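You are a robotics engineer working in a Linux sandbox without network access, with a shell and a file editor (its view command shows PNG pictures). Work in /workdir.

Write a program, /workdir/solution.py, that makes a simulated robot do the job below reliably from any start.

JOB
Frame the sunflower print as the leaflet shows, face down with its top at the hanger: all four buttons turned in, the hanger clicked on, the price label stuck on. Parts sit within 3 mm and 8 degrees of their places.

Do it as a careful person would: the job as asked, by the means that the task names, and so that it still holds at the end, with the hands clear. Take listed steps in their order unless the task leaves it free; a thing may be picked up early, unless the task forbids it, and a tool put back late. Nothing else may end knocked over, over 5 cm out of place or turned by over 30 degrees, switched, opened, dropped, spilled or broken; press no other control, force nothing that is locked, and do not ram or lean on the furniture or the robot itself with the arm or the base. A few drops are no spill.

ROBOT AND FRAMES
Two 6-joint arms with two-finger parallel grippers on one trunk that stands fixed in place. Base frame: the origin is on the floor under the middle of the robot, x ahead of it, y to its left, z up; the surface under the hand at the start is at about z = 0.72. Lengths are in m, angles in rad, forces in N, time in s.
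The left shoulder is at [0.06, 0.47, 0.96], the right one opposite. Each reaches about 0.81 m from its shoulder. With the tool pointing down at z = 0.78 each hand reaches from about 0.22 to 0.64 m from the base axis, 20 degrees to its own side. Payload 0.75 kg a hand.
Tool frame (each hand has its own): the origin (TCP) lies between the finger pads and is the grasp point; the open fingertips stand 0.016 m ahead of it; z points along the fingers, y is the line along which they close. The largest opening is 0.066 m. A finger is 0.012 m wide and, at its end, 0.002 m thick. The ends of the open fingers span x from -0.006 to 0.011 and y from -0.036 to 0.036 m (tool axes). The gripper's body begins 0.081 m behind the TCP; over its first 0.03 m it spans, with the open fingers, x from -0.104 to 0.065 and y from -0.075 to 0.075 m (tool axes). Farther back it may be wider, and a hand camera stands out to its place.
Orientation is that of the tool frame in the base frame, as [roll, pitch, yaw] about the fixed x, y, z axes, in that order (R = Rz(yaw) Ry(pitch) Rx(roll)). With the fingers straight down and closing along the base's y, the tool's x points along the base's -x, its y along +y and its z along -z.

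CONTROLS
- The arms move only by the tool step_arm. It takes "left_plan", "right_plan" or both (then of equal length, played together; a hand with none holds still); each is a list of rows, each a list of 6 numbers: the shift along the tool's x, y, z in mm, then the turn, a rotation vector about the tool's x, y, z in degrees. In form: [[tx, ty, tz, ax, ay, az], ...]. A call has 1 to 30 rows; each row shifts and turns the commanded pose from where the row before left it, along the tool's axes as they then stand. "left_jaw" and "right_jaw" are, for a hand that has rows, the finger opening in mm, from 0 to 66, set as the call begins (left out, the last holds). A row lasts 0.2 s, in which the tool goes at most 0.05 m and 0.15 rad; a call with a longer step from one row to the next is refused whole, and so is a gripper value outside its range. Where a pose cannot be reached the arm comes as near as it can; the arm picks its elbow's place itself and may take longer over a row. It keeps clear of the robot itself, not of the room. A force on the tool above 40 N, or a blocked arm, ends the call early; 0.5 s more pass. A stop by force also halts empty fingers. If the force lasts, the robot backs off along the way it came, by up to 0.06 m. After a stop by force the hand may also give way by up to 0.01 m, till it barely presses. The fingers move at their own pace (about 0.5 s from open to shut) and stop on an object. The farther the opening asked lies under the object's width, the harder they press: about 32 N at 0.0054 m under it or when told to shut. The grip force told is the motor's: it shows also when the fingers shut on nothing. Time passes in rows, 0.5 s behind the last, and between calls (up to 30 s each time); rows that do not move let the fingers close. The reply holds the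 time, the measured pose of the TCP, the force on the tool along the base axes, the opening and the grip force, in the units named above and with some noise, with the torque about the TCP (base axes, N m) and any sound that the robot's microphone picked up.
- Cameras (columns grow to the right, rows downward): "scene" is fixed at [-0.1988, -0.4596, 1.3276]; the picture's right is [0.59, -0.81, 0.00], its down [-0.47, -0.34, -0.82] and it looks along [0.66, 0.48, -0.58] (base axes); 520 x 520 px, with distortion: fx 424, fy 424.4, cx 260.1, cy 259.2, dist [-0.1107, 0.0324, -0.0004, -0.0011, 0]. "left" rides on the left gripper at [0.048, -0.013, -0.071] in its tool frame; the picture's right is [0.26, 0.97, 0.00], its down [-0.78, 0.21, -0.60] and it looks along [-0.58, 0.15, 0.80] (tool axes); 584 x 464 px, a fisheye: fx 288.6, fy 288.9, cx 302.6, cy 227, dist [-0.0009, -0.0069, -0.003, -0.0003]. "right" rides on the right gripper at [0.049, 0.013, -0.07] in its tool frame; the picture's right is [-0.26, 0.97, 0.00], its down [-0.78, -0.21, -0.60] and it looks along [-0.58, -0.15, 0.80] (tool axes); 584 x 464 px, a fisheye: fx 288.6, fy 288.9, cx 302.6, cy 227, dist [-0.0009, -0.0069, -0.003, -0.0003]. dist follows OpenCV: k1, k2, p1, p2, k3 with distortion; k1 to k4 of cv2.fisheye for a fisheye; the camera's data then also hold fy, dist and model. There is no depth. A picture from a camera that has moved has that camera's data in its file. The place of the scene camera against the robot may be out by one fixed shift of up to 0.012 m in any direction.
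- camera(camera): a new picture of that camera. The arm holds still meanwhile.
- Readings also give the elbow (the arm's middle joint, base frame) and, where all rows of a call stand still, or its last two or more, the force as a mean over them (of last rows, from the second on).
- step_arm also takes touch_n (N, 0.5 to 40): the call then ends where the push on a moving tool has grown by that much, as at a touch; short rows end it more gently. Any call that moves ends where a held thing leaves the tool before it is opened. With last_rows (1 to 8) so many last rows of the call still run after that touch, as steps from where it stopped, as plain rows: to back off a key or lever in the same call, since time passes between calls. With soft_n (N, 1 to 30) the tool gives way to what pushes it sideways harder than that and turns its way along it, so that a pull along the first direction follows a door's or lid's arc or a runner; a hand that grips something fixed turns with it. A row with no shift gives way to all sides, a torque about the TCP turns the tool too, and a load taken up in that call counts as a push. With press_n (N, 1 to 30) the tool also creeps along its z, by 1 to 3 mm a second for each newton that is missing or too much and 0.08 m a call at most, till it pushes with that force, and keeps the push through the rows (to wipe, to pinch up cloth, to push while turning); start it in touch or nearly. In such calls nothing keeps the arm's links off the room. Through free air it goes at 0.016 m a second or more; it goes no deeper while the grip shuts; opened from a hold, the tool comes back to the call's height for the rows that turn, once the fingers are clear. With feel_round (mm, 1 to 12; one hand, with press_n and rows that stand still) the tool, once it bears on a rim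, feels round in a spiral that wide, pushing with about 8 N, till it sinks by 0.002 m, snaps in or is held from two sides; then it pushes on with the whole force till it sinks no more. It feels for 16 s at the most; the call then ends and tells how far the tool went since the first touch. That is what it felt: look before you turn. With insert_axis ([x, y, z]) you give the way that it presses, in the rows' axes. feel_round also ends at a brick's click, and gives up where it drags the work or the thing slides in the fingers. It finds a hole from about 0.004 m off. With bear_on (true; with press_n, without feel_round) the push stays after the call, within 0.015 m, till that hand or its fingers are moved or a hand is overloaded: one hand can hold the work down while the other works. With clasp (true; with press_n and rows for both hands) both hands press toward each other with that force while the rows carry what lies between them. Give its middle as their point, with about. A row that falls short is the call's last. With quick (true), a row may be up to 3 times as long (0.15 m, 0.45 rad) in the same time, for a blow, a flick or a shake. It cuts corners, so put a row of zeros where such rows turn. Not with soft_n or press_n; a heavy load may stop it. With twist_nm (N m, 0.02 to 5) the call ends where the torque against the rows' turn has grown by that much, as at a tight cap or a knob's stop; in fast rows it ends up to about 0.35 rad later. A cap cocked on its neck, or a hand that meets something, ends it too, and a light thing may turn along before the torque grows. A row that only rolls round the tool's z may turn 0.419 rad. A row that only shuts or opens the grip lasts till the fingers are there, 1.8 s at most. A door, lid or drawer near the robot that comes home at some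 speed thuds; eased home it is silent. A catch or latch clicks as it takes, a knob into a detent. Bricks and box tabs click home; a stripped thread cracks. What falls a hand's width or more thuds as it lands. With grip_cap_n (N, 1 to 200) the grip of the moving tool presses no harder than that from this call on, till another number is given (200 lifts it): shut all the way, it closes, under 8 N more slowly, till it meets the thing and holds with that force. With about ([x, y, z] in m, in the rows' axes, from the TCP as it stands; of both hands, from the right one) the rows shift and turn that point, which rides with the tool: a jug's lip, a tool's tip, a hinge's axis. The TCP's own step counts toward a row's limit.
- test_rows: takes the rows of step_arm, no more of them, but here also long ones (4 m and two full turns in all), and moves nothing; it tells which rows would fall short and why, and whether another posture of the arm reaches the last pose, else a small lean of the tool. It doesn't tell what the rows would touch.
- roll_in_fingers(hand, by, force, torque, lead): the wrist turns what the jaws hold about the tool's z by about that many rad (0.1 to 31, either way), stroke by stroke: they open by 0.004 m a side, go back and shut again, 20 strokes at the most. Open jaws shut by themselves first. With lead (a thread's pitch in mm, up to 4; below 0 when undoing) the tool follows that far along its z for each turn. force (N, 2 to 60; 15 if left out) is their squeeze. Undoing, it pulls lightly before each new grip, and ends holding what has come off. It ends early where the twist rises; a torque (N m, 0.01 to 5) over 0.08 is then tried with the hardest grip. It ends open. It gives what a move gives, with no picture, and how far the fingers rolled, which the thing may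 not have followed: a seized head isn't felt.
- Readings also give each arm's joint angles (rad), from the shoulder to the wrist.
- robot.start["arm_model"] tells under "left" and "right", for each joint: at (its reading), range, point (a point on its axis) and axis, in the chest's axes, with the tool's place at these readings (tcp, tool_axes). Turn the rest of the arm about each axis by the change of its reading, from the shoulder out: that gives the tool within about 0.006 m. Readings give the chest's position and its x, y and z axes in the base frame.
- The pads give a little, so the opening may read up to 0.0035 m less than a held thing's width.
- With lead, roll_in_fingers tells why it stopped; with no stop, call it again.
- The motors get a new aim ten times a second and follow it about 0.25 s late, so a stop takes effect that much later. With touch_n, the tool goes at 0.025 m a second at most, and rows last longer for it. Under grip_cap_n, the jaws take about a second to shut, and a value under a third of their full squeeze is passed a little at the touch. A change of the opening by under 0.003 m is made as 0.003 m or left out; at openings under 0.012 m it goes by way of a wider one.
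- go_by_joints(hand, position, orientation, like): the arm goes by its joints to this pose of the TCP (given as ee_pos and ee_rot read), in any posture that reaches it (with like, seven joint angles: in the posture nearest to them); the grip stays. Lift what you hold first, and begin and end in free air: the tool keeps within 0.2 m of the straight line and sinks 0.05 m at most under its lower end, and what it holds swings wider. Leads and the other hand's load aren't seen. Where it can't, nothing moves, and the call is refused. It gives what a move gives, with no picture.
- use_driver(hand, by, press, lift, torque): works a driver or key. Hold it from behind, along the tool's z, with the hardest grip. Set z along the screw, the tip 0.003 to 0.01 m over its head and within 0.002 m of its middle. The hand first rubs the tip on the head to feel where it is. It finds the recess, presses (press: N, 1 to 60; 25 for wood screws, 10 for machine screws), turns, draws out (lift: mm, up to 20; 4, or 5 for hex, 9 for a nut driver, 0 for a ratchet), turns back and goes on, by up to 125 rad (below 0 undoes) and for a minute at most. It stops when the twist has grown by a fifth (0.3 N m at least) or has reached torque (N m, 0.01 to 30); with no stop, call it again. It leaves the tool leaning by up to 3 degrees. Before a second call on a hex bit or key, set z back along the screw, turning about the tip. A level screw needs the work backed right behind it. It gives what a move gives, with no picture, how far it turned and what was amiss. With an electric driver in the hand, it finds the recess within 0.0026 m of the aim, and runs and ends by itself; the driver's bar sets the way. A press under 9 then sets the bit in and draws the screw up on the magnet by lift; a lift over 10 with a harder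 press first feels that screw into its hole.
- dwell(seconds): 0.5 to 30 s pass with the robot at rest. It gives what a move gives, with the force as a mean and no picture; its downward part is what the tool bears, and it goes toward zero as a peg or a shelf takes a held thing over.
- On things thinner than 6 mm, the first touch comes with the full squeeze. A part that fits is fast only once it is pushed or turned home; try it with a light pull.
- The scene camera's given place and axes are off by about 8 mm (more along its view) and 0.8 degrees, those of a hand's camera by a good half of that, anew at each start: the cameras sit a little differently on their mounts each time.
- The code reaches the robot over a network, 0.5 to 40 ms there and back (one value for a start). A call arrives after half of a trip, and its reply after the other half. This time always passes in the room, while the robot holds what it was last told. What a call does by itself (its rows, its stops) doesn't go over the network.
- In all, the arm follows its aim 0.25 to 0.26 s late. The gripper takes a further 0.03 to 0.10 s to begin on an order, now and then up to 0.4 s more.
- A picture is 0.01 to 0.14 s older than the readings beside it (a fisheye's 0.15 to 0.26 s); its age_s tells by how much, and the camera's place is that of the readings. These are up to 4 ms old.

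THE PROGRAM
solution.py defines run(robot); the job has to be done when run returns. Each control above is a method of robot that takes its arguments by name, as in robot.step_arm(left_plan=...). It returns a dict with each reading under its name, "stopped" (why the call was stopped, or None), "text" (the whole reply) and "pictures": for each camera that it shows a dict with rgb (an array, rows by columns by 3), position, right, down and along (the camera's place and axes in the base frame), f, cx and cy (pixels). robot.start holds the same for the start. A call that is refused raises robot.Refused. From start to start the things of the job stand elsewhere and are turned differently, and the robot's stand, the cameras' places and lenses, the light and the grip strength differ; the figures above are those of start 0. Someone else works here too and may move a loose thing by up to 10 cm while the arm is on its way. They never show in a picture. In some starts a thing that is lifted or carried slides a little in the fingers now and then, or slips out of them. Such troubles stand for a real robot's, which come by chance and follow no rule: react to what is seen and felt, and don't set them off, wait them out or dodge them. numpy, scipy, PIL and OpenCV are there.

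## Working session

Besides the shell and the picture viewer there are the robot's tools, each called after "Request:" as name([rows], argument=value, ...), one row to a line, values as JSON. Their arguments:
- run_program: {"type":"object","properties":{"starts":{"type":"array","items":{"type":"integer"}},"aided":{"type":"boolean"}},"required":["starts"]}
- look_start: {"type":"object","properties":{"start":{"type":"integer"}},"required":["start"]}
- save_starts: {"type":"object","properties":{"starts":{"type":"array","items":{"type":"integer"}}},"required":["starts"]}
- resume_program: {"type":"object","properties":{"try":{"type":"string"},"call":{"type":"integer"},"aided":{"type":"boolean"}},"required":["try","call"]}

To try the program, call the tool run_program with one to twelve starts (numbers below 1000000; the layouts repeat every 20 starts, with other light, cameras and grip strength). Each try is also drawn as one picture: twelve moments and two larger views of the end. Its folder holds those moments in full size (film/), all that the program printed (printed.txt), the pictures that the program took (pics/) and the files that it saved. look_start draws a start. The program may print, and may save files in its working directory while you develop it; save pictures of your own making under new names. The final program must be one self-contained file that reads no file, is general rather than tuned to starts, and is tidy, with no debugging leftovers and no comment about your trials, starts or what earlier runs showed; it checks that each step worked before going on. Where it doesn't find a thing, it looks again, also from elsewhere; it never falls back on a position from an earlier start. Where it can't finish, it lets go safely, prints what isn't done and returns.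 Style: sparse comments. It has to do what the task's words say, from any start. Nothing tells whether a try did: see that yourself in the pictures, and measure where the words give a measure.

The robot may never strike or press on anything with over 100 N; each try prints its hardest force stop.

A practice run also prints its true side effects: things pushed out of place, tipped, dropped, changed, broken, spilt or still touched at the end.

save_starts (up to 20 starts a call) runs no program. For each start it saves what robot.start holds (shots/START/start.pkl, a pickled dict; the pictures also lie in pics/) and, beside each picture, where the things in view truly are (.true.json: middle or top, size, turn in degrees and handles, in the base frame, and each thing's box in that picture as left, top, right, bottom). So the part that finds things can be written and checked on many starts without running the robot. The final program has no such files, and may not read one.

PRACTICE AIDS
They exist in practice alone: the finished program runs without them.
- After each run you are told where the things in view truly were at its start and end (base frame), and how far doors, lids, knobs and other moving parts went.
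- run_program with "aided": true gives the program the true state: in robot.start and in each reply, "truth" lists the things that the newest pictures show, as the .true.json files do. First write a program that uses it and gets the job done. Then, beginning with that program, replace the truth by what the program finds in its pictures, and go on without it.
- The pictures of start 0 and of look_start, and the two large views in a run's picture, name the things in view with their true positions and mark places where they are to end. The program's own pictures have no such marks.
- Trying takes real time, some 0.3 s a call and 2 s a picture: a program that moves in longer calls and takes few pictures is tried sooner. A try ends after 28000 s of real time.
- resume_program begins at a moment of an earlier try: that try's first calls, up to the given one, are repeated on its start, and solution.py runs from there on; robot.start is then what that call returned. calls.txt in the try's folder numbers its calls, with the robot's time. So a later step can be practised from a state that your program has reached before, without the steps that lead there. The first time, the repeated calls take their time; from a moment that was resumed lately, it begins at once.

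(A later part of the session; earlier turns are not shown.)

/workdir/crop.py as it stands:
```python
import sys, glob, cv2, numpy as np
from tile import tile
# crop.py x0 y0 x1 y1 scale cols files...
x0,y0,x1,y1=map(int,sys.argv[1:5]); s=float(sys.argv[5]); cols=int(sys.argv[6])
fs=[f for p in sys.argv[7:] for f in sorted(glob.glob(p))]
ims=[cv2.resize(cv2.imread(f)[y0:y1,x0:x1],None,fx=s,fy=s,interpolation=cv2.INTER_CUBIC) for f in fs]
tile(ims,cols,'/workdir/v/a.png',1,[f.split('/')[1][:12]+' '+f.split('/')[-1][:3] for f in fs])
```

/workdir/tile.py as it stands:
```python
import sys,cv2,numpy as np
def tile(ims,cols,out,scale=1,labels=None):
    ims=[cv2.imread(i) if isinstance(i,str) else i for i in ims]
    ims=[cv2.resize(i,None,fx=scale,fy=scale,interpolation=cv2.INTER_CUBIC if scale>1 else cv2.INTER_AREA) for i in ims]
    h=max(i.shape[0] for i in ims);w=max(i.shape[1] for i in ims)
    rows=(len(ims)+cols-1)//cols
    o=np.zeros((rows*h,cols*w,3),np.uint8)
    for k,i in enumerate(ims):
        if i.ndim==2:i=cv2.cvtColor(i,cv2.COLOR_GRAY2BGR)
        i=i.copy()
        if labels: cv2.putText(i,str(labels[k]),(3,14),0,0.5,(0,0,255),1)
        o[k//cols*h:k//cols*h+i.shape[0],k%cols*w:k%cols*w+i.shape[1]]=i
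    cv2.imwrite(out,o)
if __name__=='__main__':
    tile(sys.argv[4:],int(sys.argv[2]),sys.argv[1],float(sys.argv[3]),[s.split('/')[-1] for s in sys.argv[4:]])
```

Request:
run_program(starts=[242,243,244,245,246,247,248,249,250,251])

```text
start 242: the program ran to its end; ended at 961 s after 463 calls; force stops 0; side effects: none; picture: runs/104_start242/film.png
truly, at the start (base frame, m): picture frame middle [0.43, -0.023, 0.728], turned -78.0 degrees; glass pane middle [0.439, 0.343, 0.802], turned -82.0 degrees; window mat middle [0.5, -0.309, 0.802], turned -88.0 degrees; sunflower print middle [0.567, 0.312, 0.802], turned -60.0 degrees; backing board middle [0.592, -0.295, 0.802], turned -85.0 degrees; price label middle [0.321, -0.341, 0.795], turned -110.0 degrees; picture hanger middle [0.301, 0.182, 0.725], turned 14.0 degrees; left turn button middle [0.42, 0.037, 0.741], turned to 0.0 degrees (shut 0.0, open 90.0); bottom turn button middle [0.51, 0.014, 0.741], turned to 0.0 degrees (shut 0.0, open 90.0); right turn button middle [0.441, -0.083, 0.741], turned to 0.0 degrees (shut 0.0, open 90.0); top turn button middle [0.357, -0.091, 0.741], turned to 0.0 degrees (shut 0.0, open 90.0); hanger block middle [0.34, 0.29, 0.729], turned -90.0 degrees; label feeder middle [0.364, -0.357, 0.757], turned -110.0 degrees; sheet holder middle [0.498, -0.309, 0.731], turned -88.0 degrees; sheet holder middle [0.44, 0.344, 0.731], turned -82.0 degrees; sheet holder middle [0.568, 0.313, 0.731], turned -60.0 degrees
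truly, at the end (base frame, m): picture frame middle [0.475, -0.005, 0.728], turned -90.0 degrees; backing board middle [0.475, -0.005, 0.733], turned -90.0 degrees; price label middle [0.474, -0.004, 0.735], turned -90.0 degrees; picture hanger middle [0.384, -0.005, 0.738], turned 90.0 degrees; label feeder middle [0.364, -0.357, 0.757], turned -110.0 degrees; hanger block middle [0.34, 0.29, 0.729], turned -90.0 degrees; sheet holder middle [0.438, 0.345, 0.731], turned -79.0 degrees; sheet holder middle [0.498, -0.309, 0.731], turned -88.0 degrees; sheet holder middle [0.567, 0.314, 0.731], turned -60.0 degrees; sheet holder middle [0.591, -0.295, 0.731], turned -84.0 degrees; top turn button middle [0.399, -0.047, 0.741], turned to 90.0 degrees (shut 0.0, open 90.0); right turn button middle [0.463, -0.056, 0.741], turned to 89.9 degrees (shut 0.0, open 90.0)
truly, parts that move: left turn button turns from 0 (shut) to 90 (open) degrees: 0 at the start, 0 to 90 on the way, 90 at the end; bottom turn button turns from 0 (shut) to 90 (open) degrees: 0 at the start, 0 to 90 on the way, 90 at the end; right turn button turns from 0 (shut) to 90 (open) degrees: 0 at the start, 0 to 90 on the way, 89.9 at the end; top turn button turns from 0 (shut) to 90 (open) degrees: 0 at the start, 0 to 90 on the way, 90 at the end
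The print is framed.

start 243: the program ran to its end; ended at 1009 s after 465 calls; force stops 0; side effects: none; picture: runs/104_start243/film.png
truly, at the start (base frame, m): picture frame middle [0.437, 0.022, 0.728], turned -121.0 degrees; glass pane middle [0.461, 0.318, 0.802], turned -76.0 degrees; window mat middle [0.485, -0.331, 0.802], turned -99.0 degrees; sunflower print middle [0.61, 0.33, 0.802], turned -85.0 degrees; backing board middle [0.601, -0.265, 0.802], turned -89.0 degrees; price label middle [0.316, -0.295, 0.795], turned -93.0 degrees; picture hanger middle [0.308, 0.197, 0.725], turned -143.0 degrees; label feeder middle [0.361, -0.297, 0.757], turned -93.0 degrees; sheet holder middle [0.483, -0.331, 0.731], turned -99.0 degrees; sheet holder middle [0.601, -0.265, 0.731], turned -89.0 degrees; top turn button middle [0.337, 0.023, 0.741], turned to 0.0 degrees (shut 0.0, open 90.0); right turn button middle [0.404, -0.028, 0.741], turned to 0.0 degrees (shut 0.0, open 90.0); left turn button middle [0.47, 0.073, 0.741], turned to 0.0 degrees (shut 0.0, open 90.0); bottom turn button middle [0.521, -0.005, 0.741], turned to 0.0 degrees (shut 0.0, open 90.0); hanger block middle [0.34, 0.29, 0.729], turned -90.0 degrees; framing leaflet middle [0.763, -0.096, 0.853], turned -93.0 degrees
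truly, at the end (base frame, m): picture frame middle [0.473, -0.012, 0.728], turned -91.0 degrees; backing board middle [0.472, -0.012, 0.733], turned -91.0 degrees; price label middle [0.338, -0.294, 0.796], turned -94.0 degrees; picture hanger middle [0.381, -0.011, 0.738], turned 89.0 degrees; label feeder middle [0.361, -0.297, 0.757], turned -93.0 degrees; hanger block middle [0.34, 0.29, 0.729], turned -90.0 degrees; sheet holder middle [0.461, 0.318, 0.731], turned -75.0 degrees; sheet holder middle [0.483, -0.332, 0.731], turned -99.0 degrees; sheet holder middle [0.609, 0.33, 0.731], turned -85.0 degrees; sheet holder middle [0.599, -0.265, 0.731], turned -89.0 degrees; top turn button middle [0.397, -0.053, 0.741], turned to 90.0 degrees (shut 0.0, open 90.0); right turn button middle [0.461, -0.063, 0.741], turned to 90.0 degrees (shut 0.0, open 90.0)
truly, parts that move: top turn button turns from 0 (shut) to 90 (open) degrees: 0 at the start, 0 to 90 on the way, 90 at the end; right turn button turns from 0 (shut) to 90 (open) degrees: 0 at the start, 0 to 90 on the way, 90 at the end; left turn button turns from 0 (shut) to 90 (open) degrees: 0 at the start, 0 to 90 on the way, 90 at the end; bottom turn button turns from 0 (shut) to 90 (open) degrees: 0 at the start, 0 to 90 on the way, 90 at the end
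Trying again, since the hanger is no longer where it was.
Trying again, since the price label is not seen in the hand.
Trying again, since the label does not stand out from its feeder.
Trying again, since the label does not stand out from its feeder.
Stopped, since the label does not stand out from its feeder. Not done: sticking on the label, the last check.

start 244: the program ran to its end; ended at 1034 s after 511 calls; force stops 0; side effects: none; picture: runs/104_start244/film.png
truly, at the start (base frame, m): picture frame middle [0.395, 0.07, 0.728], turned -77.0 degrees; glass pane middle [0.434, 0.318, 0.802], turned -71.0 degrees; window mat middle [0.536, -0.281, 0.802], turned -61.0 degrees; sunflower print middle [0.587, 0.333, 0.802], turned -126.0 degrees; backing board middle [0.657, -0.332, 0.802], turned -83.0 degrees; price label middle [0.318, -0.276, 0.795], turned -122.0 degrees; picture hanger middle [0.306, 0.211, 0.725], turned -42.0 degrees; left turn button middle [0.383, 0.13, 0.741], turned to 0.0 degrees (shut 0.0, open 90.0); label feeder middle [0.357, -0.3, 0.757], turned -122.0 degrees; top turn button middle [0.322, 0.001, 0.741], turned to 0.0 degrees (shut 0.0, open 90.0); right turn button middle [0.406, 0.011, 0.741], turned to 0.0 degrees (shut 0.0, open 90.0); bottom turn button middle [0.474, 0.109, 0.741], turned to 0.0 degrees (shut 0.0, open 90.0); hanger block middle [0.34, 0.29, 0.729], turned -90.0 degrees; sheet holder middle [0.534, -0.282, 0.731], turned -61.0 degrees; sheet holder middle [0.435, 0.319, 0.731], turned -71.0 degrees
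truly, at the end (base frame, m): picture frame middle [0.481, -0.013, 0.728], turned -89.0 degrees; sunflower print middle [0.481, -0.013, 0.731], turned -89.0 degrees; backing board middle [0.481, -0.014, 0.733], turned -89.0 degrees; price label middle [0.481, -0.015, 0.735], turned -89.0 degrees; picture hanger middle [0.39, -0.014, 0.738], turned 91.0 degrees; label feeder middle [0.357, -0.3, 0.757], turned -122.0 degrees; hanger block middle [0.34, 0.29, 0.729], turned -90.0 degrees; sheet holder middle [0.434, 0.32, 0.731], turned -70.0 degrees; sheet holder middle [0.533, -0.283, 0.731], turned -61.0 degrees; sheet holder middle [0.588, 0.332, 0.731], turned -126.0 degrees; top turn button middle [0.406, -0.056, 0.741], turned to 90.0 degrees (shut 0.0, open 90.0); sheet holder middle [0.636, -0.335, 0.731], turned -83.0 degrees; right turn button middle [0.47, -0.064, 0.741], turned to 90.0 degrees (shut 0.0, open 90.0)
truly, parts that move: left turn button turns from 0 (shut) to 90 (open) degrees: 0 at the start, 0 to 90 on the way, 90 at the end; top turn button turns from 0 (shut) to 90 (open) degrees: 0 at the start, 0 to 90 on the way, 90 at the end; right turn button turns from 0 (shut) to 90 (open) degrees: 0 at the start, 0 to 90 on the way, 90 at the end; bottom turn button turns from 0 (shut) to 90 (open) degrees: 0 at the start, 0 to 90 on the way, 90 at the end
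The print is framed.

start 245: the program ran to its end; ended at 1178 s after 626 calls; force stops 0; side effects: none; picture: runs/104_start245/film.png
truly, at the start (base frame, m): picture frame middle [0.422, 0.068, 0.728], turned -71.0 degrees; glass pane middle [0.436, 0.322, 0.802], turned -102.0 degrees; window mat middle [0.494, -0.331, 0.802], turned -90.0 degrees; sunflower print middle [0.547, 0.344, 0.802], turned -95.0 degrees; backing board middle [0.597, -0.37, 0.802], turned -108.0 degrees; price label middle [0.318, -0.303, 0.795], turned -124.0 degrees; picture hanger middle [0.264, 0.163, 0.725], turned 61.0 degrees; label feeder middle [0.356, -0.329, 0.757], turned -124.0 degrees; sheet holder middle [0.493, -0.331, 0.731], turned -90.0 degrees; left turn button middle [0.405, 0.126, 0.741], turned to 0.0 degrees (shut 0.0, open 90.0); top turn button middle [0.357, -0.008, 0.741], turned to 0.0 degrees (shut 0.0, open 90.0); right turn button middle [0.439, 0.01, 0.741], turned to 0.0 degrees (shut 0.0, open 90.0); bottom turn button middle [0.497, 0.114, 0.741], turned to 0.0 degrees (shut 0.0, open 90.0); sheet holder middle [0.597, -0.37, 0.731], turned -108.0 degrees; hanger block middle [0.34, 0.29, 0.729], turned -90.0 degrees; sheet holder middle [0.437, 0.322, 0.731], turned -102.0 degrees
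truly, at the end (base frame, m): picture frame middle [0.491, -0.01, 0.728], turned -91.0 degrees; sunflower print middle [0.491, -0.01, 0.731], turned -91.0 degrees; backing board middle [0.492, -0.009, 0.733], turned -91.0 degrees; price label middle [0.493, -0.009, 0.735], turned -92.0 degrees; picture hanger middle [0.399, -0.007, 0.738], turned 89.0 degrees; label feeder middle [0.356, -0.329, 0.757], turned -124.0 degrees; hanger block middle [0.34, 0.29, 0.729], turned -90.0 degrees; sheet holder middle [0.437, 0.322, 0.731], turned -104.0 degrees; sheet holder middle [0.493, -0.331, 0.731], turned -90.0 degrees; sheet holder middle [0.548, 0.344, 0.731], turned -96.0 degrees; sheet holder middle [0.597, -0.37, 0.731], turned -108.0 degrees; top turn button middle [0.414, -0.05, 0.741], turned to 90.0 degrees (shut 0.0, open 90.0); right turn button middle [0.478, -0.06, 0.741], turned to 90.0 degrees (shut 0.0, open 90.0)
truly, parts that move: left turn button turns from 0 (shut) to 90 (open) degrees: 0 at the start, 0 to 90 on the way, 89.8 at the end; top turn button turns from 0 (shut) to 90 (open) degrees: 0 at the start, 0 to 90 on the way, 90 at the end; right turn button turns from 0 (shut) to 90 (open) degrees: 0 at the start, 0 to 90 on the way, 90 at the end; bottom turn button turns from 0 (shut) to 90 (open) degrees: 0 at the start, 0 to 90 on the way, 89.1 at the end
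The print is framed.

start 246: the program ran to its end; ended at 1019 s after 471 calls; force stops 0; side effects: none; picture: runs/104_start246/film.png
truly, at the start (base frame, m): picture frame middle [0.445, -0.083, 0.728], turned -29.0 degrees; glass pane middle [0.371, 0.345, 0.802], turned -79.0 degrees; window mat middle [0.439, -0.308, 0.802], turned -93.0 degrees; sunflower print middle [0.579, 0.309, 0.802], turned -83.0 degrees; backing board middle [0.527, -0.297, 0.802], turned -91.0 degrees; price label middle [0.255, -0.284, 0.795], turned -92.0 degrees; picture hanger middle [0.394, 0.122, 0.725], turned -97.0 degrees; left turn button middle [0.393, -0.051, 0.741], turned to 0.0 degrees (shut 0.0, open 90.0); bottom turn button middle [0.469, 0.002, 0.741], turned to 0.0 degrees (shut 0.0, open 90.0); sheet holder middle [0.437, -0.308, 0.731], turned -93.0 degrees; sheet holder middle [0.527, -0.297, 0.731], turned -91.0 degrees; label feeder middle [0.3, -0.286, 0.757], turned -92.0 degrees; top turn button middle [0.449, -0.183, 0.741], turned to 0.0 degrees (shut 0.0, open 90.0); right turn button middle [0.497, -0.114, 0.741], turned to 0.0 degrees (shut 0.0, open 90.0); hanger block middle [0.29, 0.29, 0.729], turned -90.0 degrees; framing leaflet middle [0.73, -0.075, 0.853], turned -85.0 degrees
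truly, at the end (base frame, m): picture frame middle [0.481, -0.01, 0.728], turned -91.0 degrees; sunflower print middle [0.48, -0.011, 0.731], turned -91.0 degrees; backing board middle [0.481, -0.01, 0.733], turned -91.0 degrees; price label middle [0.479, -0.01, 0.735], turned -91.0 degrees; picture hanger middle [0.389, -0.009, 0.738], turned 89.0 degrees; label feeder middle [0.299, -0.286, 0.757], turned -92.0 degrees; sheet holder middle [0.371, 0.345, 0.731], turned -79.0 degrees; hanger block middle [0.29, 0.29, 0.729], turned -90.0 degrees; sheet holder middle [0.435, -0.308, 0.731], turned -93.0 degrees; sheet holder middle [0.528, -0.297, 0.731], turned -90.0 degrees; sheet holder middle [0.58, 0.309, 0.731], turned -83.0 degrees; top turn button middle [0.404, -0.051, 0.741], turned to 90.0 degrees (shut 0.0, open 90.0); right turn button middle [0.468, -0.061, 0.741], turned to 90.0 degrees (shut 0.0, open 90.0)
truly, parts that move: left turn button turns from 0 (shut) to 90 (open) degrees: 0 at the start, 0 to 90 on the way, 90 at the end; bottom turn button turns from 0 (shut) to 90 (open) degrees: 0 at the start, 0 to 90 on the way, 90 at the end; top turn button turns from 0 (shut) to 90 (open) degrees: 0 at the start, 0 to 90 on the way, 90 at the end; right turn button turns from 0 (shut) to 90 (open) degrees: 0 at the start, 0 to 90 on the way, 90 at the end
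The print is framed.

start 247: the program ran to its end; ended at 1163 s after 555 calls; force stops 0; side effects: none; picture: runs/104_start247/film.png
truly, at the start (base frame, m): picture frame middle [0.476, 0.002, 0.728], turned -82.0 degrees; glass pane middle [0.496, 0.305, 0.802], turned -83.0 degrees; window mat middle [0.516, -0.334, 0.802], turned -114.0 degrees; sunflower print middle [0.634, 0.315, 0.802], turned -107.0 degrees; backing board middle [0.732, -0.31, 0.802], turned -99.0 degrees; price label middle [0.31, -0.364, 0.795], turned -81.0 degrees; picture hanger middle [0.31, 0.279, 0.725], turned -180.0 degrees; label feeder middle [0.355, -0.357, 0.757], turned -81.0 degrees; left turn button middle [0.47, 0.063, 0.741], turned to 0.0 degrees (shut 0.0, open 90.0); sheet holder middle [0.515, -0.333, 0.731], turned -114.0 degrees; top turn button middle [0.398, -0.061, 0.741], turned to 0.0 degrees (shut 0.0, open 90.0); hanger block middle [0.39, 0.24, 0.729], turned -90.0 degrees; right turn button middle [0.482, -0.058, 0.741], turned to 0.0 degrees (shut 0.0, open 90.0); bottom turn button middle [0.558, 0.034, 0.741], turned to 0.0 degrees (shut 0.0, open 90.0); sheet holder middle [0.497, 0.305, 0.731], turned -83.0 degrees; sheet holder middle [0.732, -0.31, 0.731], turned -99.0 degrees
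truly, at the end (base frame, m): picture frame middle [0.479, -0.007, 0.728], turned -90.0 degrees; backing board middle [0.479, -0.008, 0.733], turned -90.0 degrees; price label middle [0.479, -0.009, 0.735], turned -90.0 degrees; picture hanger middle [0.387, -0.007, 0.738], turned 90.0 degrees; label feeder middle [0.355, -0.357, 0.757], turned -81.0 degrees; hanger block middle [0.39, 0.24, 0.729], turned -90.0 degrees; sheet holder middle [0.497, 0.305, 0.731], turned -83.0 degrees; sheet holder middle [0.515, -0.333, 0.731], turned -113.0 degrees; top turn button middle [0.403, -0.049, 0.741], turned to 90.0 degrees (shut 0.0, open 90.0); sheet holder middle [0.634, 0.315, 0.731], turned -107.0 degrees; right turn button middle [0.467, -0.058, 0.741], turned to 90.0 degrees (shut 0.0, open 90.0)
truly, parts that move: left turn button turns from 0 (shut) to 90 (open) degrees: 0 at the start, 0 to 90 on the way, 90 at the end; top turn button turns from 0 (shut) to 90 (open) degrees: 0 at the start, 0 to 90 on the way, 90 at the end; right turn button turns from 0 (shut) to 90 (open) degrees: 0 at the start, 0 to 90 on the way, 90 at the end; bottom turn button turns from 0 (shut) to 90 (open) degrees: 0 at the start, 0 to 90 on the way, 90 at the end
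Trying again, since the hanger is no longer where it was.
The print is framed.

start 248: the program ran to its end; ended at 1032 s after 522 calls; force stops 0; side effects: none; picture: runs/104_start248/film.png
truly, at the start (base frame, m): picture frame middle [0.45, 0.025, 0.728], turned -52.0 degrees; glass pane middle [0.452, 0.32, 0.802], turned -80.0 degrees; window mat middle [0.464, -0.268, 0.802], turned -90.0 degrees; sunflower print middle [0.642, 0.24, 0.802], turned -101.0 degrees; backing board middle [0.585, -0.281, 0.802], turned -87.0 degrees; price label middle [0.297, -0.316, 0.795], turned -103.0 degrees; picture hanger middle [0.432, 0.187, 0.725], turned -12.0 degrees; left turn button middle [0.414, 0.074, 0.741], turned to 0.0 degrees (shut 0.0, open 90.0); bottom turn button middle [0.505, 0.093, 0.741], turned to 0.0 degrees (shut 0.0, open 90.0); right turn button middle [0.485, -0.024, 0.741], turned to 0.0 degrees (shut 0.0, open 90.0); top turn button middle [0.414, -0.069, 0.741], turned to 0.0 degrees (shut 0.0, open 90.0); label feeder middle [0.341, -0.327, 0.757], turned -103.0 degrees; sheet holder middle [0.462, -0.268, 0.731], turned -90.0 degrees; hanger block middle [0.34, 0.29, 0.729], turned -90.0 degrees; sheet holder middle [0.453, 0.32, 0.731], turned -80.0 degrees; sheet holder middle [0.585, -0.281, 0.731], turned -87.0 degrees
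truly, at the end (base frame, m): picture frame middle [0.487, 0.002, 0.728], turned -89.0 degrees; sunflower print middle [0.486, 0.002, 0.731], turned -89.0 degrees; backing board middle [0.487, 0.002, 0.733], turned -89.0 degrees; price label middle [0.487, 0.001, 0.735], turned -89.0 degrees; picture hanger middle [0.395, 0.001, 0.738], turned 91.0 degrees; label feeder middle [0.341, -0.327, 0.757], turned -103.0 degrees; hanger block middle [0.34, 0.29, 0.729], turned -90.0 degrees; sheet holder middle [0.451, 0.32, 0.731], turned -80.0 degrees; sheet holder middle [0.461, -0.268, 0.731], turned -90.0 degrees; sheet holder middle [0.583, -0.281, 0.731], turned -86.0 degrees; top turn button middle [0.411, -0.041, 0.741], turned to 90.0 degrees (shut 0.0, open 90.0); sheet holder middle [0.615, 0.245, 0.731], turned -101.0 degrees; right turn button middle [0.475, -0.049, 0.741], turned to 90.0 degrees (shut 0.0, open 90.0)
truly, parts that move: left turn button turns from 0 (shut) to 90 (open) degrees: 0 at the start, 0 to 90 on the way, 90 at the end; bottom turn button turns from 0 (shut) to 90 (open) degrees: 0 at the start, 0 to 90 on the way, 89.7 at the end; right turn button turns from 0 (shut) to 90 (open) degrees: 0 at the start, 0 to 90 on the way, 90 at the end; top turn button turns from 0 (shut) to 90 (open) degrees: 0 at the start, 0 to 90 on the way, 90 at the end
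The print is framed.

start 249: the program ran to its end; ended at 1172 s after 552 calls; force stops 0; side effects: none; picture: runs/104_start249/film.png
truly, at the start (base frame, m): picture frame middle [0.379, -0.011, 0.728], turned -56.0 degrees; glass pane middle [0.441, 0.328, 0.802], turned -109.0 degrees; window mat middle [0.585, -0.29, 0.802], turned -83.0 degrees; sunflower print middle [0.581, 0.413, 0.802], turned -66.0 degrees; backing board middle [0.632, -0.135, 0.802], turned -102.0 degrees; price label middle [0.307, -0.269, 0.795], turned -114.0 degrees; picture hanger middle [0.283, 0.252, 0.725], turned -67.0 degrees; label feeder middle [0.349, -0.288, 0.757], turned -114.0 degrees; left turn button middle [0.347, 0.041, 0.741], turned to 0.0 degrees (shut 0.0, open 90.0); top turn button middle [0.337, -0.102, 0.741], turned to 0.0 degrees (shut 0.0, open 90.0); sheet holder middle [0.583, -0.29, 0.731], turned -83.0 degrees; right turn button middle [0.411, -0.062, 0.741], turned to 0.0 degrees (shut 0.0, open 90.0); bottom turn button middle [0.439, 0.054, 0.741], turned to 0.0 degrees (shut 0.0, open 90.0); sheet holder middle [0.632, -0.135, 0.731], turned -102.0 degrees; hanger block middle [0.34, 0.34, 0.729], turned -90.0 degrees; sheet holder middle [0.443, 0.327, 0.731], turned -109.0 degrees
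truly, at the end (base frame, m): picture frame middle [0.478, -0.004, 0.728], turned -89.0 degrees; sunflower print middle [0.478, -0.004, 0.731], turned -89.0 degrees; backing board middle [0.478, -0.005, 0.733], turned -89.0 degrees; price label middle [0.477, -0.005, 0.735], turned -88.0 degrees; picture hanger middle [0.387, -0.006, 0.738], turned 91.0 degrees; label feeder middle [0.349, -0.288, 0.757], turned -114.0 degrees; hanger block middle [0.34, 0.34, 0.729], turned -90.0 degrees; sheet holder middle [0.443, 0.327, 0.731], turned -109.0 degrees; sheet holder middle [0.58, -0.29, 0.731], turned -82.0 degrees; sheet holder middle [0.583, 0.413, 0.731], turned -66.0 degrees; top turn button middle [0.403, -0.048, 0.741], turned to 90.0 degrees (shut 0.0, open 90.0); right turn button middle [0.467, -0.055, 0.741], turned to 90.0 degrees (shut 0.0, open 90.0)
truly, parts that move: left turn button turns from 0 (shut) to 90 (open) degrees: 0 at the start, 0 to 90 on the way, 90 at the end; top turn button turns from 0 (shut) to 90 (open) degrees: 0 at the start, 0 to 90 on the way, 90 at the end; right turn button turns from 0 (shut) to 90 (open) degrees: 0 at the start, 0 to 90 on the way, 90 at the end; bottom turn button turns from 0 (shut) to 90 (open) degrees: 0 at the start, 0 to 90 on the way, 90 at the end
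The print is framed.

start 250: the program ran to its end; ended at 1022 s after 463 calls; force stops 0; side effects: none; picture: runs/104_start250/film.png
truly, at the start (base frame, m): picture frame middle [0.447, -0.045, 0.728], turned -76.0 degrees; glass pane middle [0.445, 0.341, 0.802], turned -117.0 degrees; window mat middle [0.486, -0.366, 0.802], turned -77.0 degrees; sunflower print middle [0.619, 0.321, 0.802], turned -86.0 degrees; backing board middle [0.618, -0.327, 0.802], turned -67.0 degrees; price label middle [0.284, -0.335, 0.795], turned -74.0 degrees; picture hanger middle [0.283, 0.167, 0.725], turned 175.0 degrees; label feeder middle [0.327, -0.323, 0.757], turned -74.0 degrees; sheet holder middle [0.484, -0.366, 0.731], turned -77.0 degrees; top turn button middle [0.377, -0.116, 0.741], turned to 0.0 degrees (shut 0.0, open 90.0); right turn button middle [0.46, -0.105, 0.741], turned to 0.0 degrees (shut 0.0, open 90.0); sheet holder middle [0.618, -0.327, 0.731], turned -67.0 degrees; sheet holder middle [0.446, 0.341, 0.731], turned -117.0 degrees; left turn button middle [0.435, 0.014, 0.741], turned to 0.0 degrees (shut 0.0, open 90.0); bottom turn button middle [0.526, -0.005, 0.741], turned to 0.0 degrees (shut 0.0, open 90.0)
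truly, at the end (base frame, m): picture frame middle [0.48, -0.012, 0.728], turned -88.0 degrees; sunflower print middle [0.48, -0.011, 0.731], turned -88.0 degrees; backing board middle [0.481, -0.011, 0.733], turned -88.0 degrees; price label middle [0.48, -0.011, 0.735], turned -88.0 degrees; picture hanger middle [0.389, -0.015, 0.738], turned 92.0 degrees; label feeder middle [0.327, -0.323, 0.757], turned -74.0 degrees; hanger block middle [0.34, 0.29, 0.729], turned -90.0 degrees; sheet holder middle [0.445, 0.341, 0.731], turned -117.0 degrees; sheet holder middle [0.484, -0.366, 0.731], turned -77.0 degrees; sheet holder middle [0.62, 0.321, 0.731], turned -86.0 degrees; sheet holder middle [0.616, -0.326, 0.731], turned -67.0 degrees; top turn button middle [0.406, -0.056, 0.741], turned to 90.0 degrees (shut 0.0, open 90.0); right turn button middle [0.47, -0.063, 0.741], turned to 90.0 degrees (shut 0.0, open 90.0)
truly, parts that move: top turn button turns from 0 (shut) to 90 (open) degrees: 0 at the start, 0 to 90 on the way, 90 at the end; right turn button turns from 0 (shut) to 90 (open) degrees: 0 at the start, 0 to 90 on the way, 90 at the end; left turn button turns from 0 (shut) to 90 (open) degrees: 0 at the start, 0 to 90 on the way, 90 at the end; bottom turn button turns from 0 (shut) to 90 (open) degrees: 0 at the start, 0 to 90 on the way, 88.3 at the end
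The print is framed.

start 251: the program ran to its end; ended at 1036 s after 511 calls; force stops 0; side effects: none; picture: runs/104_start251/film.png
truly, at the start (base frame, m): picture frame middle [0.402, -0.059, 0.728], turned -96.0 degrees; glass pane middle [0.466, 0.332, 0.802], turned -76.0 degrees; window mat middle [0.538, -0.273, 0.802], turned -103.0 degrees; sunflower print middle [0.564, 0.32, 0.802], turned -90.0 degrees; backing board middle [0.653, -0.287, 0.802], turned -70.0 degrees; price label middle [0.269, -0.266, 0.795], turned -93.0 degrees; picture hanger middle [0.381, 0.207, 0.725], turned 115.0 degrees; label feeder middle [0.314, -0.268, 0.757], turned -93.0 degrees; right turn button middle [0.393, -0.119, 0.741], turned to 0.0 degrees (shut 0.0, open 90.0); top turn button middle [0.311, -0.101, 0.741], turned to 0.0 degrees (shut 0.0, open 90.0); bottom turn button middle [0.489, -0.049, 0.741], turned to 0.0 degrees (shut 0.0, open 90.0); sheet holder middle [0.536, -0.272, 0.731], turned -103.0 degrees; left turn button middle [0.411, 0.001, 0.741], turned to 0.0 degrees (shut 0.0, open 90.0); hanger block middle [0.34, 0.29, 0.729], turned -90.0 degrees; sheet holder middle [0.653, -0.287, 0.731], turned -70.0 degrees
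truly, at the end (base frame, m): picture frame middle [0.483, -0.005, 0.728], turned -87.0 degrees; sunflower print middle [0.482, -0.005, 0.731], turned -87.0 degrees; backing board middle [0.483, -0.005, 0.733], turned -87.0 degrees; price label middle [0.482, -0.004, 0.735], turned -87.0 degrees; picture hanger middle [0.391, -0.01, 0.738], turned 93.0 degrees; label feeder middle [0.314, -0.268, 0.757], turned -93.0 degrees; hanger block middle [0.34, 0.29, 0.729], turned -90.0 degrees; sheet holder middle [0.469, 0.333, 0.731], turned -75.0 degrees; sheet holder middle [0.531, -0.271, 0.731], turned -102.0 degrees; sheet holder middle [0.567, 0.32, 0.731], turned -90.0 degrees; sheet holder middle [0.623, -0.299, 0.731], turned -70.0 degrees; top turn button middle [0.409, -0.051, 0.741], turned to 90.0 degrees (shut 0.0, open 90.0); right turn button middle [0.473, -0.056, 0.741], turned to 90.0 degrees (shut 0.0, open 90.0)
truly, parts that move: right turn button turns from 0 (shut) to 90 (open) degrees: 0 at the start, 0 to 90 on the way, 90 at the end; top turn button turns from 0 (shut) to 90 (open) degrees: 0 at the start, 0 to 90 on the way, 90 at the end; bottom turn button turns from 0 (shut) to 90 (open) degrees: 0 at the start, 0 to 90 on the way, 90 at the end; left turn button turns from 0 (shut) to 90 (open) degrees: 0 at the start, 0 to 90 on the way, 90 at the end
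The print is framed.
```

```bash
cd /workdir && cmp solution.py cand2.py; python meas.py 104 | cut -c1-40
```

```text
242 mean [-0.6 -1.1 -0.3] off 1.3 [[-0.3
243 mean [nan nan nan] off nan 
244 mean [ 2.  -0.3  0. ] off 2.1 [[1.9,
245 mean [-0.9  1.8 -0.4] off 2.0 [[-0.7
246 mean [ 0.2 -2.7 -0.2] off 2.7 [[0.2,
247 mean [1.6 0.1 0.3] off 1.6 [[1.6, -0
248 mean [0.9 0.5 0.2] off 1.0 [[0.8, 0.
249 mean [ 0.5 -1.4  0.7] off 1.5 [[0.4,
250 mean [-0.5 -0.6  0. ] off 0.8 [[-0.6
251 mean [-0.4 -0.1 -0.1] off 0.4 [[-0.5
```

```bash
cd /workdir && ls runs/104_start243/pics/*.png | tail -18 | xargs -n1 basename | tr '\n' ' '; rm -f v/a.png; python crop.py 110 30 490 350 0.95 5 $(ls runs/104_start243/pics/*.png | tail -18 | head -10)
```

```text
428_left.png 429_right.png 434_right.png 445_right.png 447_right.png 458_right.png 474_right.png 478_right.png 479_left.png 488_left.png 491_right.png 493_right.png 498_left.png 501_right.png 504_right.png 509_left.png 512_right.png 514_right.png 
```

View /workdir/v/a.png

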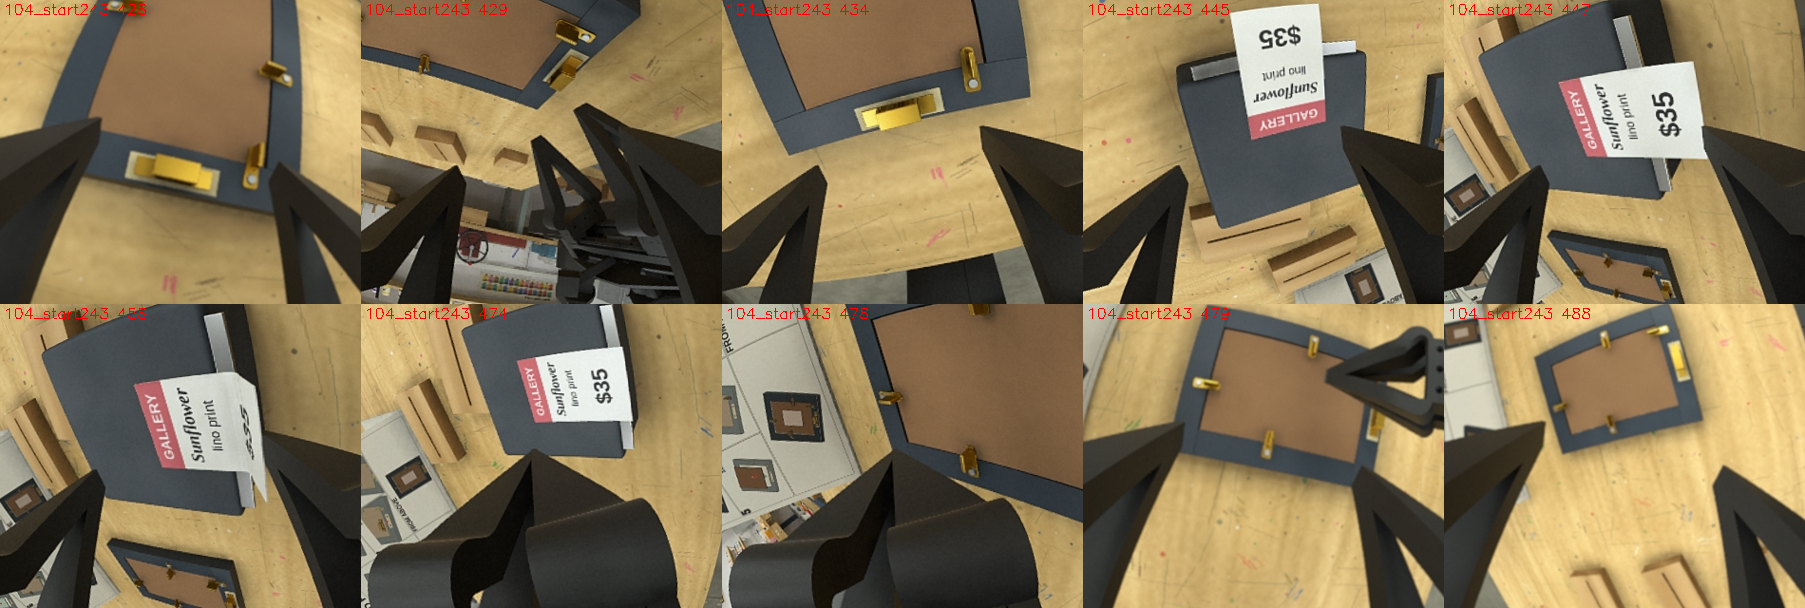

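```bash
cd /workdir && cmp solution.py cand2.py && echo same && wc -l solution.py && ls && cat src/i_label.py
```

```text
same
2080 solution.py
__pycache__
build.sh
cand1.py
cand2.py
crop.py
dev
devlib.py
ed.py
err13.pkl
fake.py
from.sh
kept.py
kl.py
lib.py
lint.py
meas.py
meas2.py
n.sh
notes.sh
pics
runs
shots
sim.py
solution.py
src
src_v1
src_v2
src_v3
src_v4
src_v5
src_v6
src_v7
start0
strip.py
sum.py
t1.py
t10.py
t11.py
t12.py
t13.py
t14.py
t15.py
t16.py
t17.py
t18.py
t19.py
t2.py
t20.py
t21.py
t22.py
t23.py
t24.py
t25.py
t26.py
t27.py
t28.py
t29.py
t3.py
t30.py
t31.py
t32.py
t33.py
t34.py
t35.py
t36.py
t37.py
t38.py
t39.py
t4.py
t40.py
t41.py
t42.py
t43.py
t44.py
t45.py
t46.py
t47.py
t48.py
t49.py
t5.py
t50.py
t51.py
t52.py
t53.py
t54.py
t55.py
t56.py
t57.py
t58.py
t59.py
t6.py
t60.py
t61.py
t62.py
t63.py
t64.py
t65.py
t66.py
t67.py
t68.py
t69.py
t7.py
t70.py
t71.py
t8.py
t9.py
tile.py
truth.py
v


# ---------------------------------------------------------------- the label

LAYING, DROOP = 45 * DEG, 6 * DEG
NEAR_ENOUGH, SPREADING = MM * np.linspace(1.4, 2.2, 5), 0.6 * MM * Y
CLOSING = MM * np.array([66, 59, 52, 45, 38, 31, 25, 20, 15.5, 11.5, 7.5, 3.7, 0])
DANGLING = [4 * MM, 4 * MM, MM, 0.04, 0.015, 0.1]
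ASKEW = [shift(y=y * MM) @ about(-Label.HEAD, X * angle * DEG) for angle in (0, 12) for y in (0, 6, -6, 12, -12)][1:]


def spot_label(job, view, radius):
    label, feeder = job.label, job.feeder
    score, T = search(feeder, [view], feeder.centre, radius, FACING, 3 * MM, 0.5)
    label.pose, label.held = T @ label.ON_FEEDER, False
    share = fit(label, [view], [0.01, 0.01, 0.003, 0.01, 0.01, 0.1], (10, 6, 4, 3, 2))
    note('label', score, share, label.centre, yaw_of(label.pose) / DEG)
    keep(view, [label])
    tr('price label')
    if score < 0.5 or share < 0.7:
        return False
    label.pose = flat(*label.centre[:2], yaw_of(label.pose), label.centre[2])
    feeder.stand(flat(*(label.pose @ inv(label.ON_FEEDER))[:2, 3], yaw_of(label.pose)))
    return True


def find_label(job, arm):
    before = job.feeder.pose
    for side, distance, lost in ((-130, 0.16, False), (-170, 0.24, False), (-100, 0.3, False), (-130, 0.2, True)):
        with suppress(Trouble):
            if lost:
                locate(job.feeder, look_around(arm))
            edge = apply(job.feeder.pose @ Label.ON_FEEDER, corners(60, 85, 0))
            arm.travel(arm.vantage(edge, side * DEG, 65 * DEG, distance), OPEN)
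            if spot_label(job, arm.look(), 0.12):
                return
    job.feeder.pose = before
    raise Trouble('the label was not found')


def scooping(label, slope, y, z, gap=OPEN):
    """The hand with its lower fingertip so many mm beyond and above the end of the flat tab."""
    tip = label.pose @ shift(0, y * MM, z * MM) @ shift(*-label.HEAD)
    return tip @ turn(-X * slope) @ shift(z=gap / 2) @ facing(Y, -Z) @ shift(*-TIP)


def scoop_way(label, slope, nearer=0.0):
    """The lower finger meets the tab's end while it rises, since a push along the label would tear it loose."""
    depth = min(14, OPEN / MM * np.cos(slope) - 2.5)
    first = nearer + depth / np.tan(slope) - 0.4 * (depth - 1) * (1 / np.tan(slope) + 0.17)
    level = first + 0.17 * (depth - 1)
    places = [(-3.5, 22), (-3.5, -3), (first, -depth), (level, -1), (level + 1.3, 5), (level + 4, 9.5), (level + 9, 12),
              (21 - 15 * np.cos(slope), 15 * np.sin(slope))]
    return [scooping(label, slope, *place) for place in places]


def overhangs(label, view):
    """Whether the table shows beside the tab."""
    beside = view.project(apply(label.pose, MM * np.array([(x, -30, 0) for x in (-40, -32, 32, 40)])))
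    note('beside', sample(view.colours()[2], beside))
    return sample(view.colours()[2], beside).min() < -0.25


def lies_flat(label, view):
    before = label.pose
    share = fit(label, [view], [2 * MM, 2 * MM, MM, 0.01, 0.01, 0.02], (6, 4, 3, 2))
    note('flat', share, change(before, label.pose) / MM)
    keep(view, [label])
    tr('price label')
    label.pose = before
    return share >= 0.88


def take_label(job, arm):
    """Scoop the overhanging tab upright with the lower finger, pinch it and peel the label off.
    The fingers shut in small steps, so that the lower one keeps its place and does not ram the tab's edge."""
    label, slopes = job.label, np.arange(64, 81, 2) * DEG
    slope = next((slope for slope in slopes if arm.ease(scoop_way(label, slope), [job.feeder], OPEN, -3 * MM) > 0), slopes[-1])
    note('scoop', slope / DEG)
    for nearer in (0, 1.5, 3):
        arm.travel(arm.joints(scoop_way(label, slope)[0]), OPEN, 0.008)
        view = arm.look()
        if not spot_label(job, view, 0.015):
            raise Trouble('the label is no longer where it was')
        if not overhangs(label, view):
            raise Trouble('the label does not stand out from its feeder')
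        _, beside, start, *rise = scoop_way(label, slope, nearer)
        arm.through(between([arm.pose, beside, start], 0.005))
        arm.settle(start, TIP + Y * OPEN / 2, MM)
        arm.through(between([start, *rise], 0.002), free=False)
        if not lies_flat(label, arm.look()):
            break
    else:
        raise Trouble('the tab of the label did not rise')
    for jaw, gap in zip(CLOSING, CLOSING[1:]):
        hold = scooping(label, slope, 24 - 15 * np.cos(slope), 15 * np.sin(slope), gap)
        arm.line(hold, jaw=jaw, free=False)
    arm.grip(0)
    arm.load, arm.source, label.held = (label, inv(hold) @ label.pose @ label.tab(slope + DROOP)), hold, True
    lifted = label.pose @ shift(0, 0.025, 0.075) @ inv(label.pose) @ hold
    if not arm.line(lifted, 0.005, free=False):
        arm.line(lifted, 0.005, free=False)
    if lies_flat(label, arm.look()):
        arm.load = None
        raise Trouble('the label stayed on its feeder')
    note('label gap', arm.gap / MM)
    tr('price label')


def label_miss(job, arm):
    """How far the label lies from its place on the backing: along x and y, and turned."""
    frame, label, fits = job.frame, job.label, []
    view = check_frame(job, arm)
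    for x, y in itertools.product((0, -6, 6), range(-18, 19, 6)):
        label.pose = frame.pose @ shift(x * MM, y * MM, frame.floor + 0.3 * MM)
        fits.append((fit(label, [view], [5 * MM, 5 * MM, 0.3 * MM, 0.01, 0.01, 0.1], (12, 8, 5, 3, 2)), label.pose))
    share, label.pose = max(fits, key=lambda option: option[0])
    miss = change(frame.pose, label.pose)
    note('label miss', share, miss[:2] / MM, miss[5] / DEG)
    keep(view, [frame, label])
    trl()
    if share < 0.6:
        raise Trouble('the label does not lie on the backing')
    return miss[[0, 1, 5]]


def peel_back(job, arm, way):
    """Lift the label again by its tab, while the other hand leaves its post to hold the frame down."""
    other, post = arm.other, arm.other.q
    touch = turn(Z * 13 * DEG) @ turn(-Y * 45 * DEG) @ facing(-Z, -X)
    above, down = (job.frame.pose @ shift(-0.052, 0.04, z) @ touch @ shift(*-lowest(touch)) for z in (0.045, 0.006))
    other.travel(other.joints(above), 0, 0.005)
    other.line(down, 0.005, free=False)
    arm.through(way, free=False)
    other.line(above)
    other.travel(post, OPEN, 0.005)
    check_frame(job, other)


def lay_label(job, arm):
    """Set the label's far edge down, roll the rest down behind it and draw the finger out.
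    While its tab is still held, a label that lies amiss is peeled up and laid again."""
    frame, label, other = job.frame, job.label, arm.other
    aim, across = MM * np.array([-1.2, -0.5, 0]), np.eye(4)

    def hand(height, raised=LAYING + DROOP):
        return (across @ frame.pose @ flat(*aim, frame.floor + height * MM) @ about(label.HEAD, -X * raised)
                @ label.tab(LAYING + DROOP - raised) @ inv(arm.load[1]))

    arm.travel(arm.joints(hand(25)))
    above = apply(frame.pose, corners(104, 70, 16, 45))
    other.travel(other.vantage(above, yaw_of(frame.pose) + 130 * DEG, 85 * DEG, 0.16), OPEN)
    watch(job, arm, DANGLING, ASKEW)
    own = frame.pose
    check_frame(job, other)
    across = own @ inv(frame.pose)
    for enough in NEAR_ENOUGH:
        way = [hand(height) for height in (10, 8, 6, 4, 2, 0)]
        way += [hand(*step) for step in np.linspace((-2, LAYING + DROOP), (2, 0), 14)]
        back = way[::-1] + [hand(15), hand(20), hand(25)]
        arm.line(way[0], 0.004)
        arm.through(way, free=False)
        try:
            miss = label_miss(job, other) + SPREADING
            if length(miss[:2]) < enough and abs(miss[2]) < 5 * DEG:
                break
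        except Trouble:
            peel_back(job, arm, back)
            raise
        peel_back(job, arm, back)
        aim -= miss * (1 if length(miss[:2]) > 4 * MM else 0.6)
    else:
        raise Trouble('the label did not come to lie in its place')
    checkpoint(job, 'label_laid')
    arm.load, label.held = None, False
    arm.grip(0.012)
    out = shift(*-0.02 * frame.pose[:3, 1]) @ way[-1]
    arm.line(out, 0.003)
    arm.line(shift(z=0.05) @ out)
    label_miss(job, other)


def set_label(job):
    arm = job.right
    place_frame(job, HANGING, 40, 25)
    if not arm.load:
        arm.other.park()
        find_label(job, arm)
        take_label(job, arm)
        checkpoint(job, 'label_taken')
    lay_label(job, arm)


def press_label(job):
    dab(job, [np.array([0, y * MM, job.frame.floor]) for y in np.linspace(31.25, -31.25, 6)], 0.026, [10]).park()


def check_label(job):
    arm = job.right
    overlook(job, arm)
    miss = label_miss(job, arm)
    arm.park()
    if length(miss[:2]) > 3 * MM or abs(miss[2]) > 8 * DEG:
        raise Trouble('the label is stuck on %.0f mm and %.0f degrees off' % (length(miss[:2]) / MM, abs(miss[2]) / DEG))
```

```bash
cd /workdir && ls runs | tail -25 && for s in 103_start234 104_start243 104_start247 103_start240; do echo "== $s"; cat runs/$s/printed.txt; ls runs/$s; done
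```

```text
101_start228
101_start229
101_start230
101_start231
102_start209
103_start232
103_start233
103_start234
103_start235
103_start236
103_start237
103_start238
103_start239
103_start240
103_start241
104_start242
104_start243
104_start244
104_start245
104_start246
104_start247
104_start248
104_start249
104_start250
104_start251
== 103_start234
Trying again, since the hanger is no longer where it was.
The print is framed.
calls.txt
film
film.png
pics
printed.txt
solution.py
== 104_start243
Trying again, since the hanger is no longer where it was.
Trying again, since the price label is not seen in the hand.
Trying again, since the label does not stand out from its feeder.
Trying again, since the label does not stand out from its feeder.
Stopped, since the label does not stand out from its feeder. Not done: sticking on the label, the last check.
calls.txt
film
film.png
pics
printed.txt
solution.py
== 104_start247
Trying again, since the hanger is no longer where it was.
The print is framed.
calls.txt
film
film.png
pics
printed.txt
solution.py
== 103_start240
Trying again, since the frame is no longer where it was.
The print is framed.
calls.txt
film
film.png
pics
printed.txt
solution.py
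```

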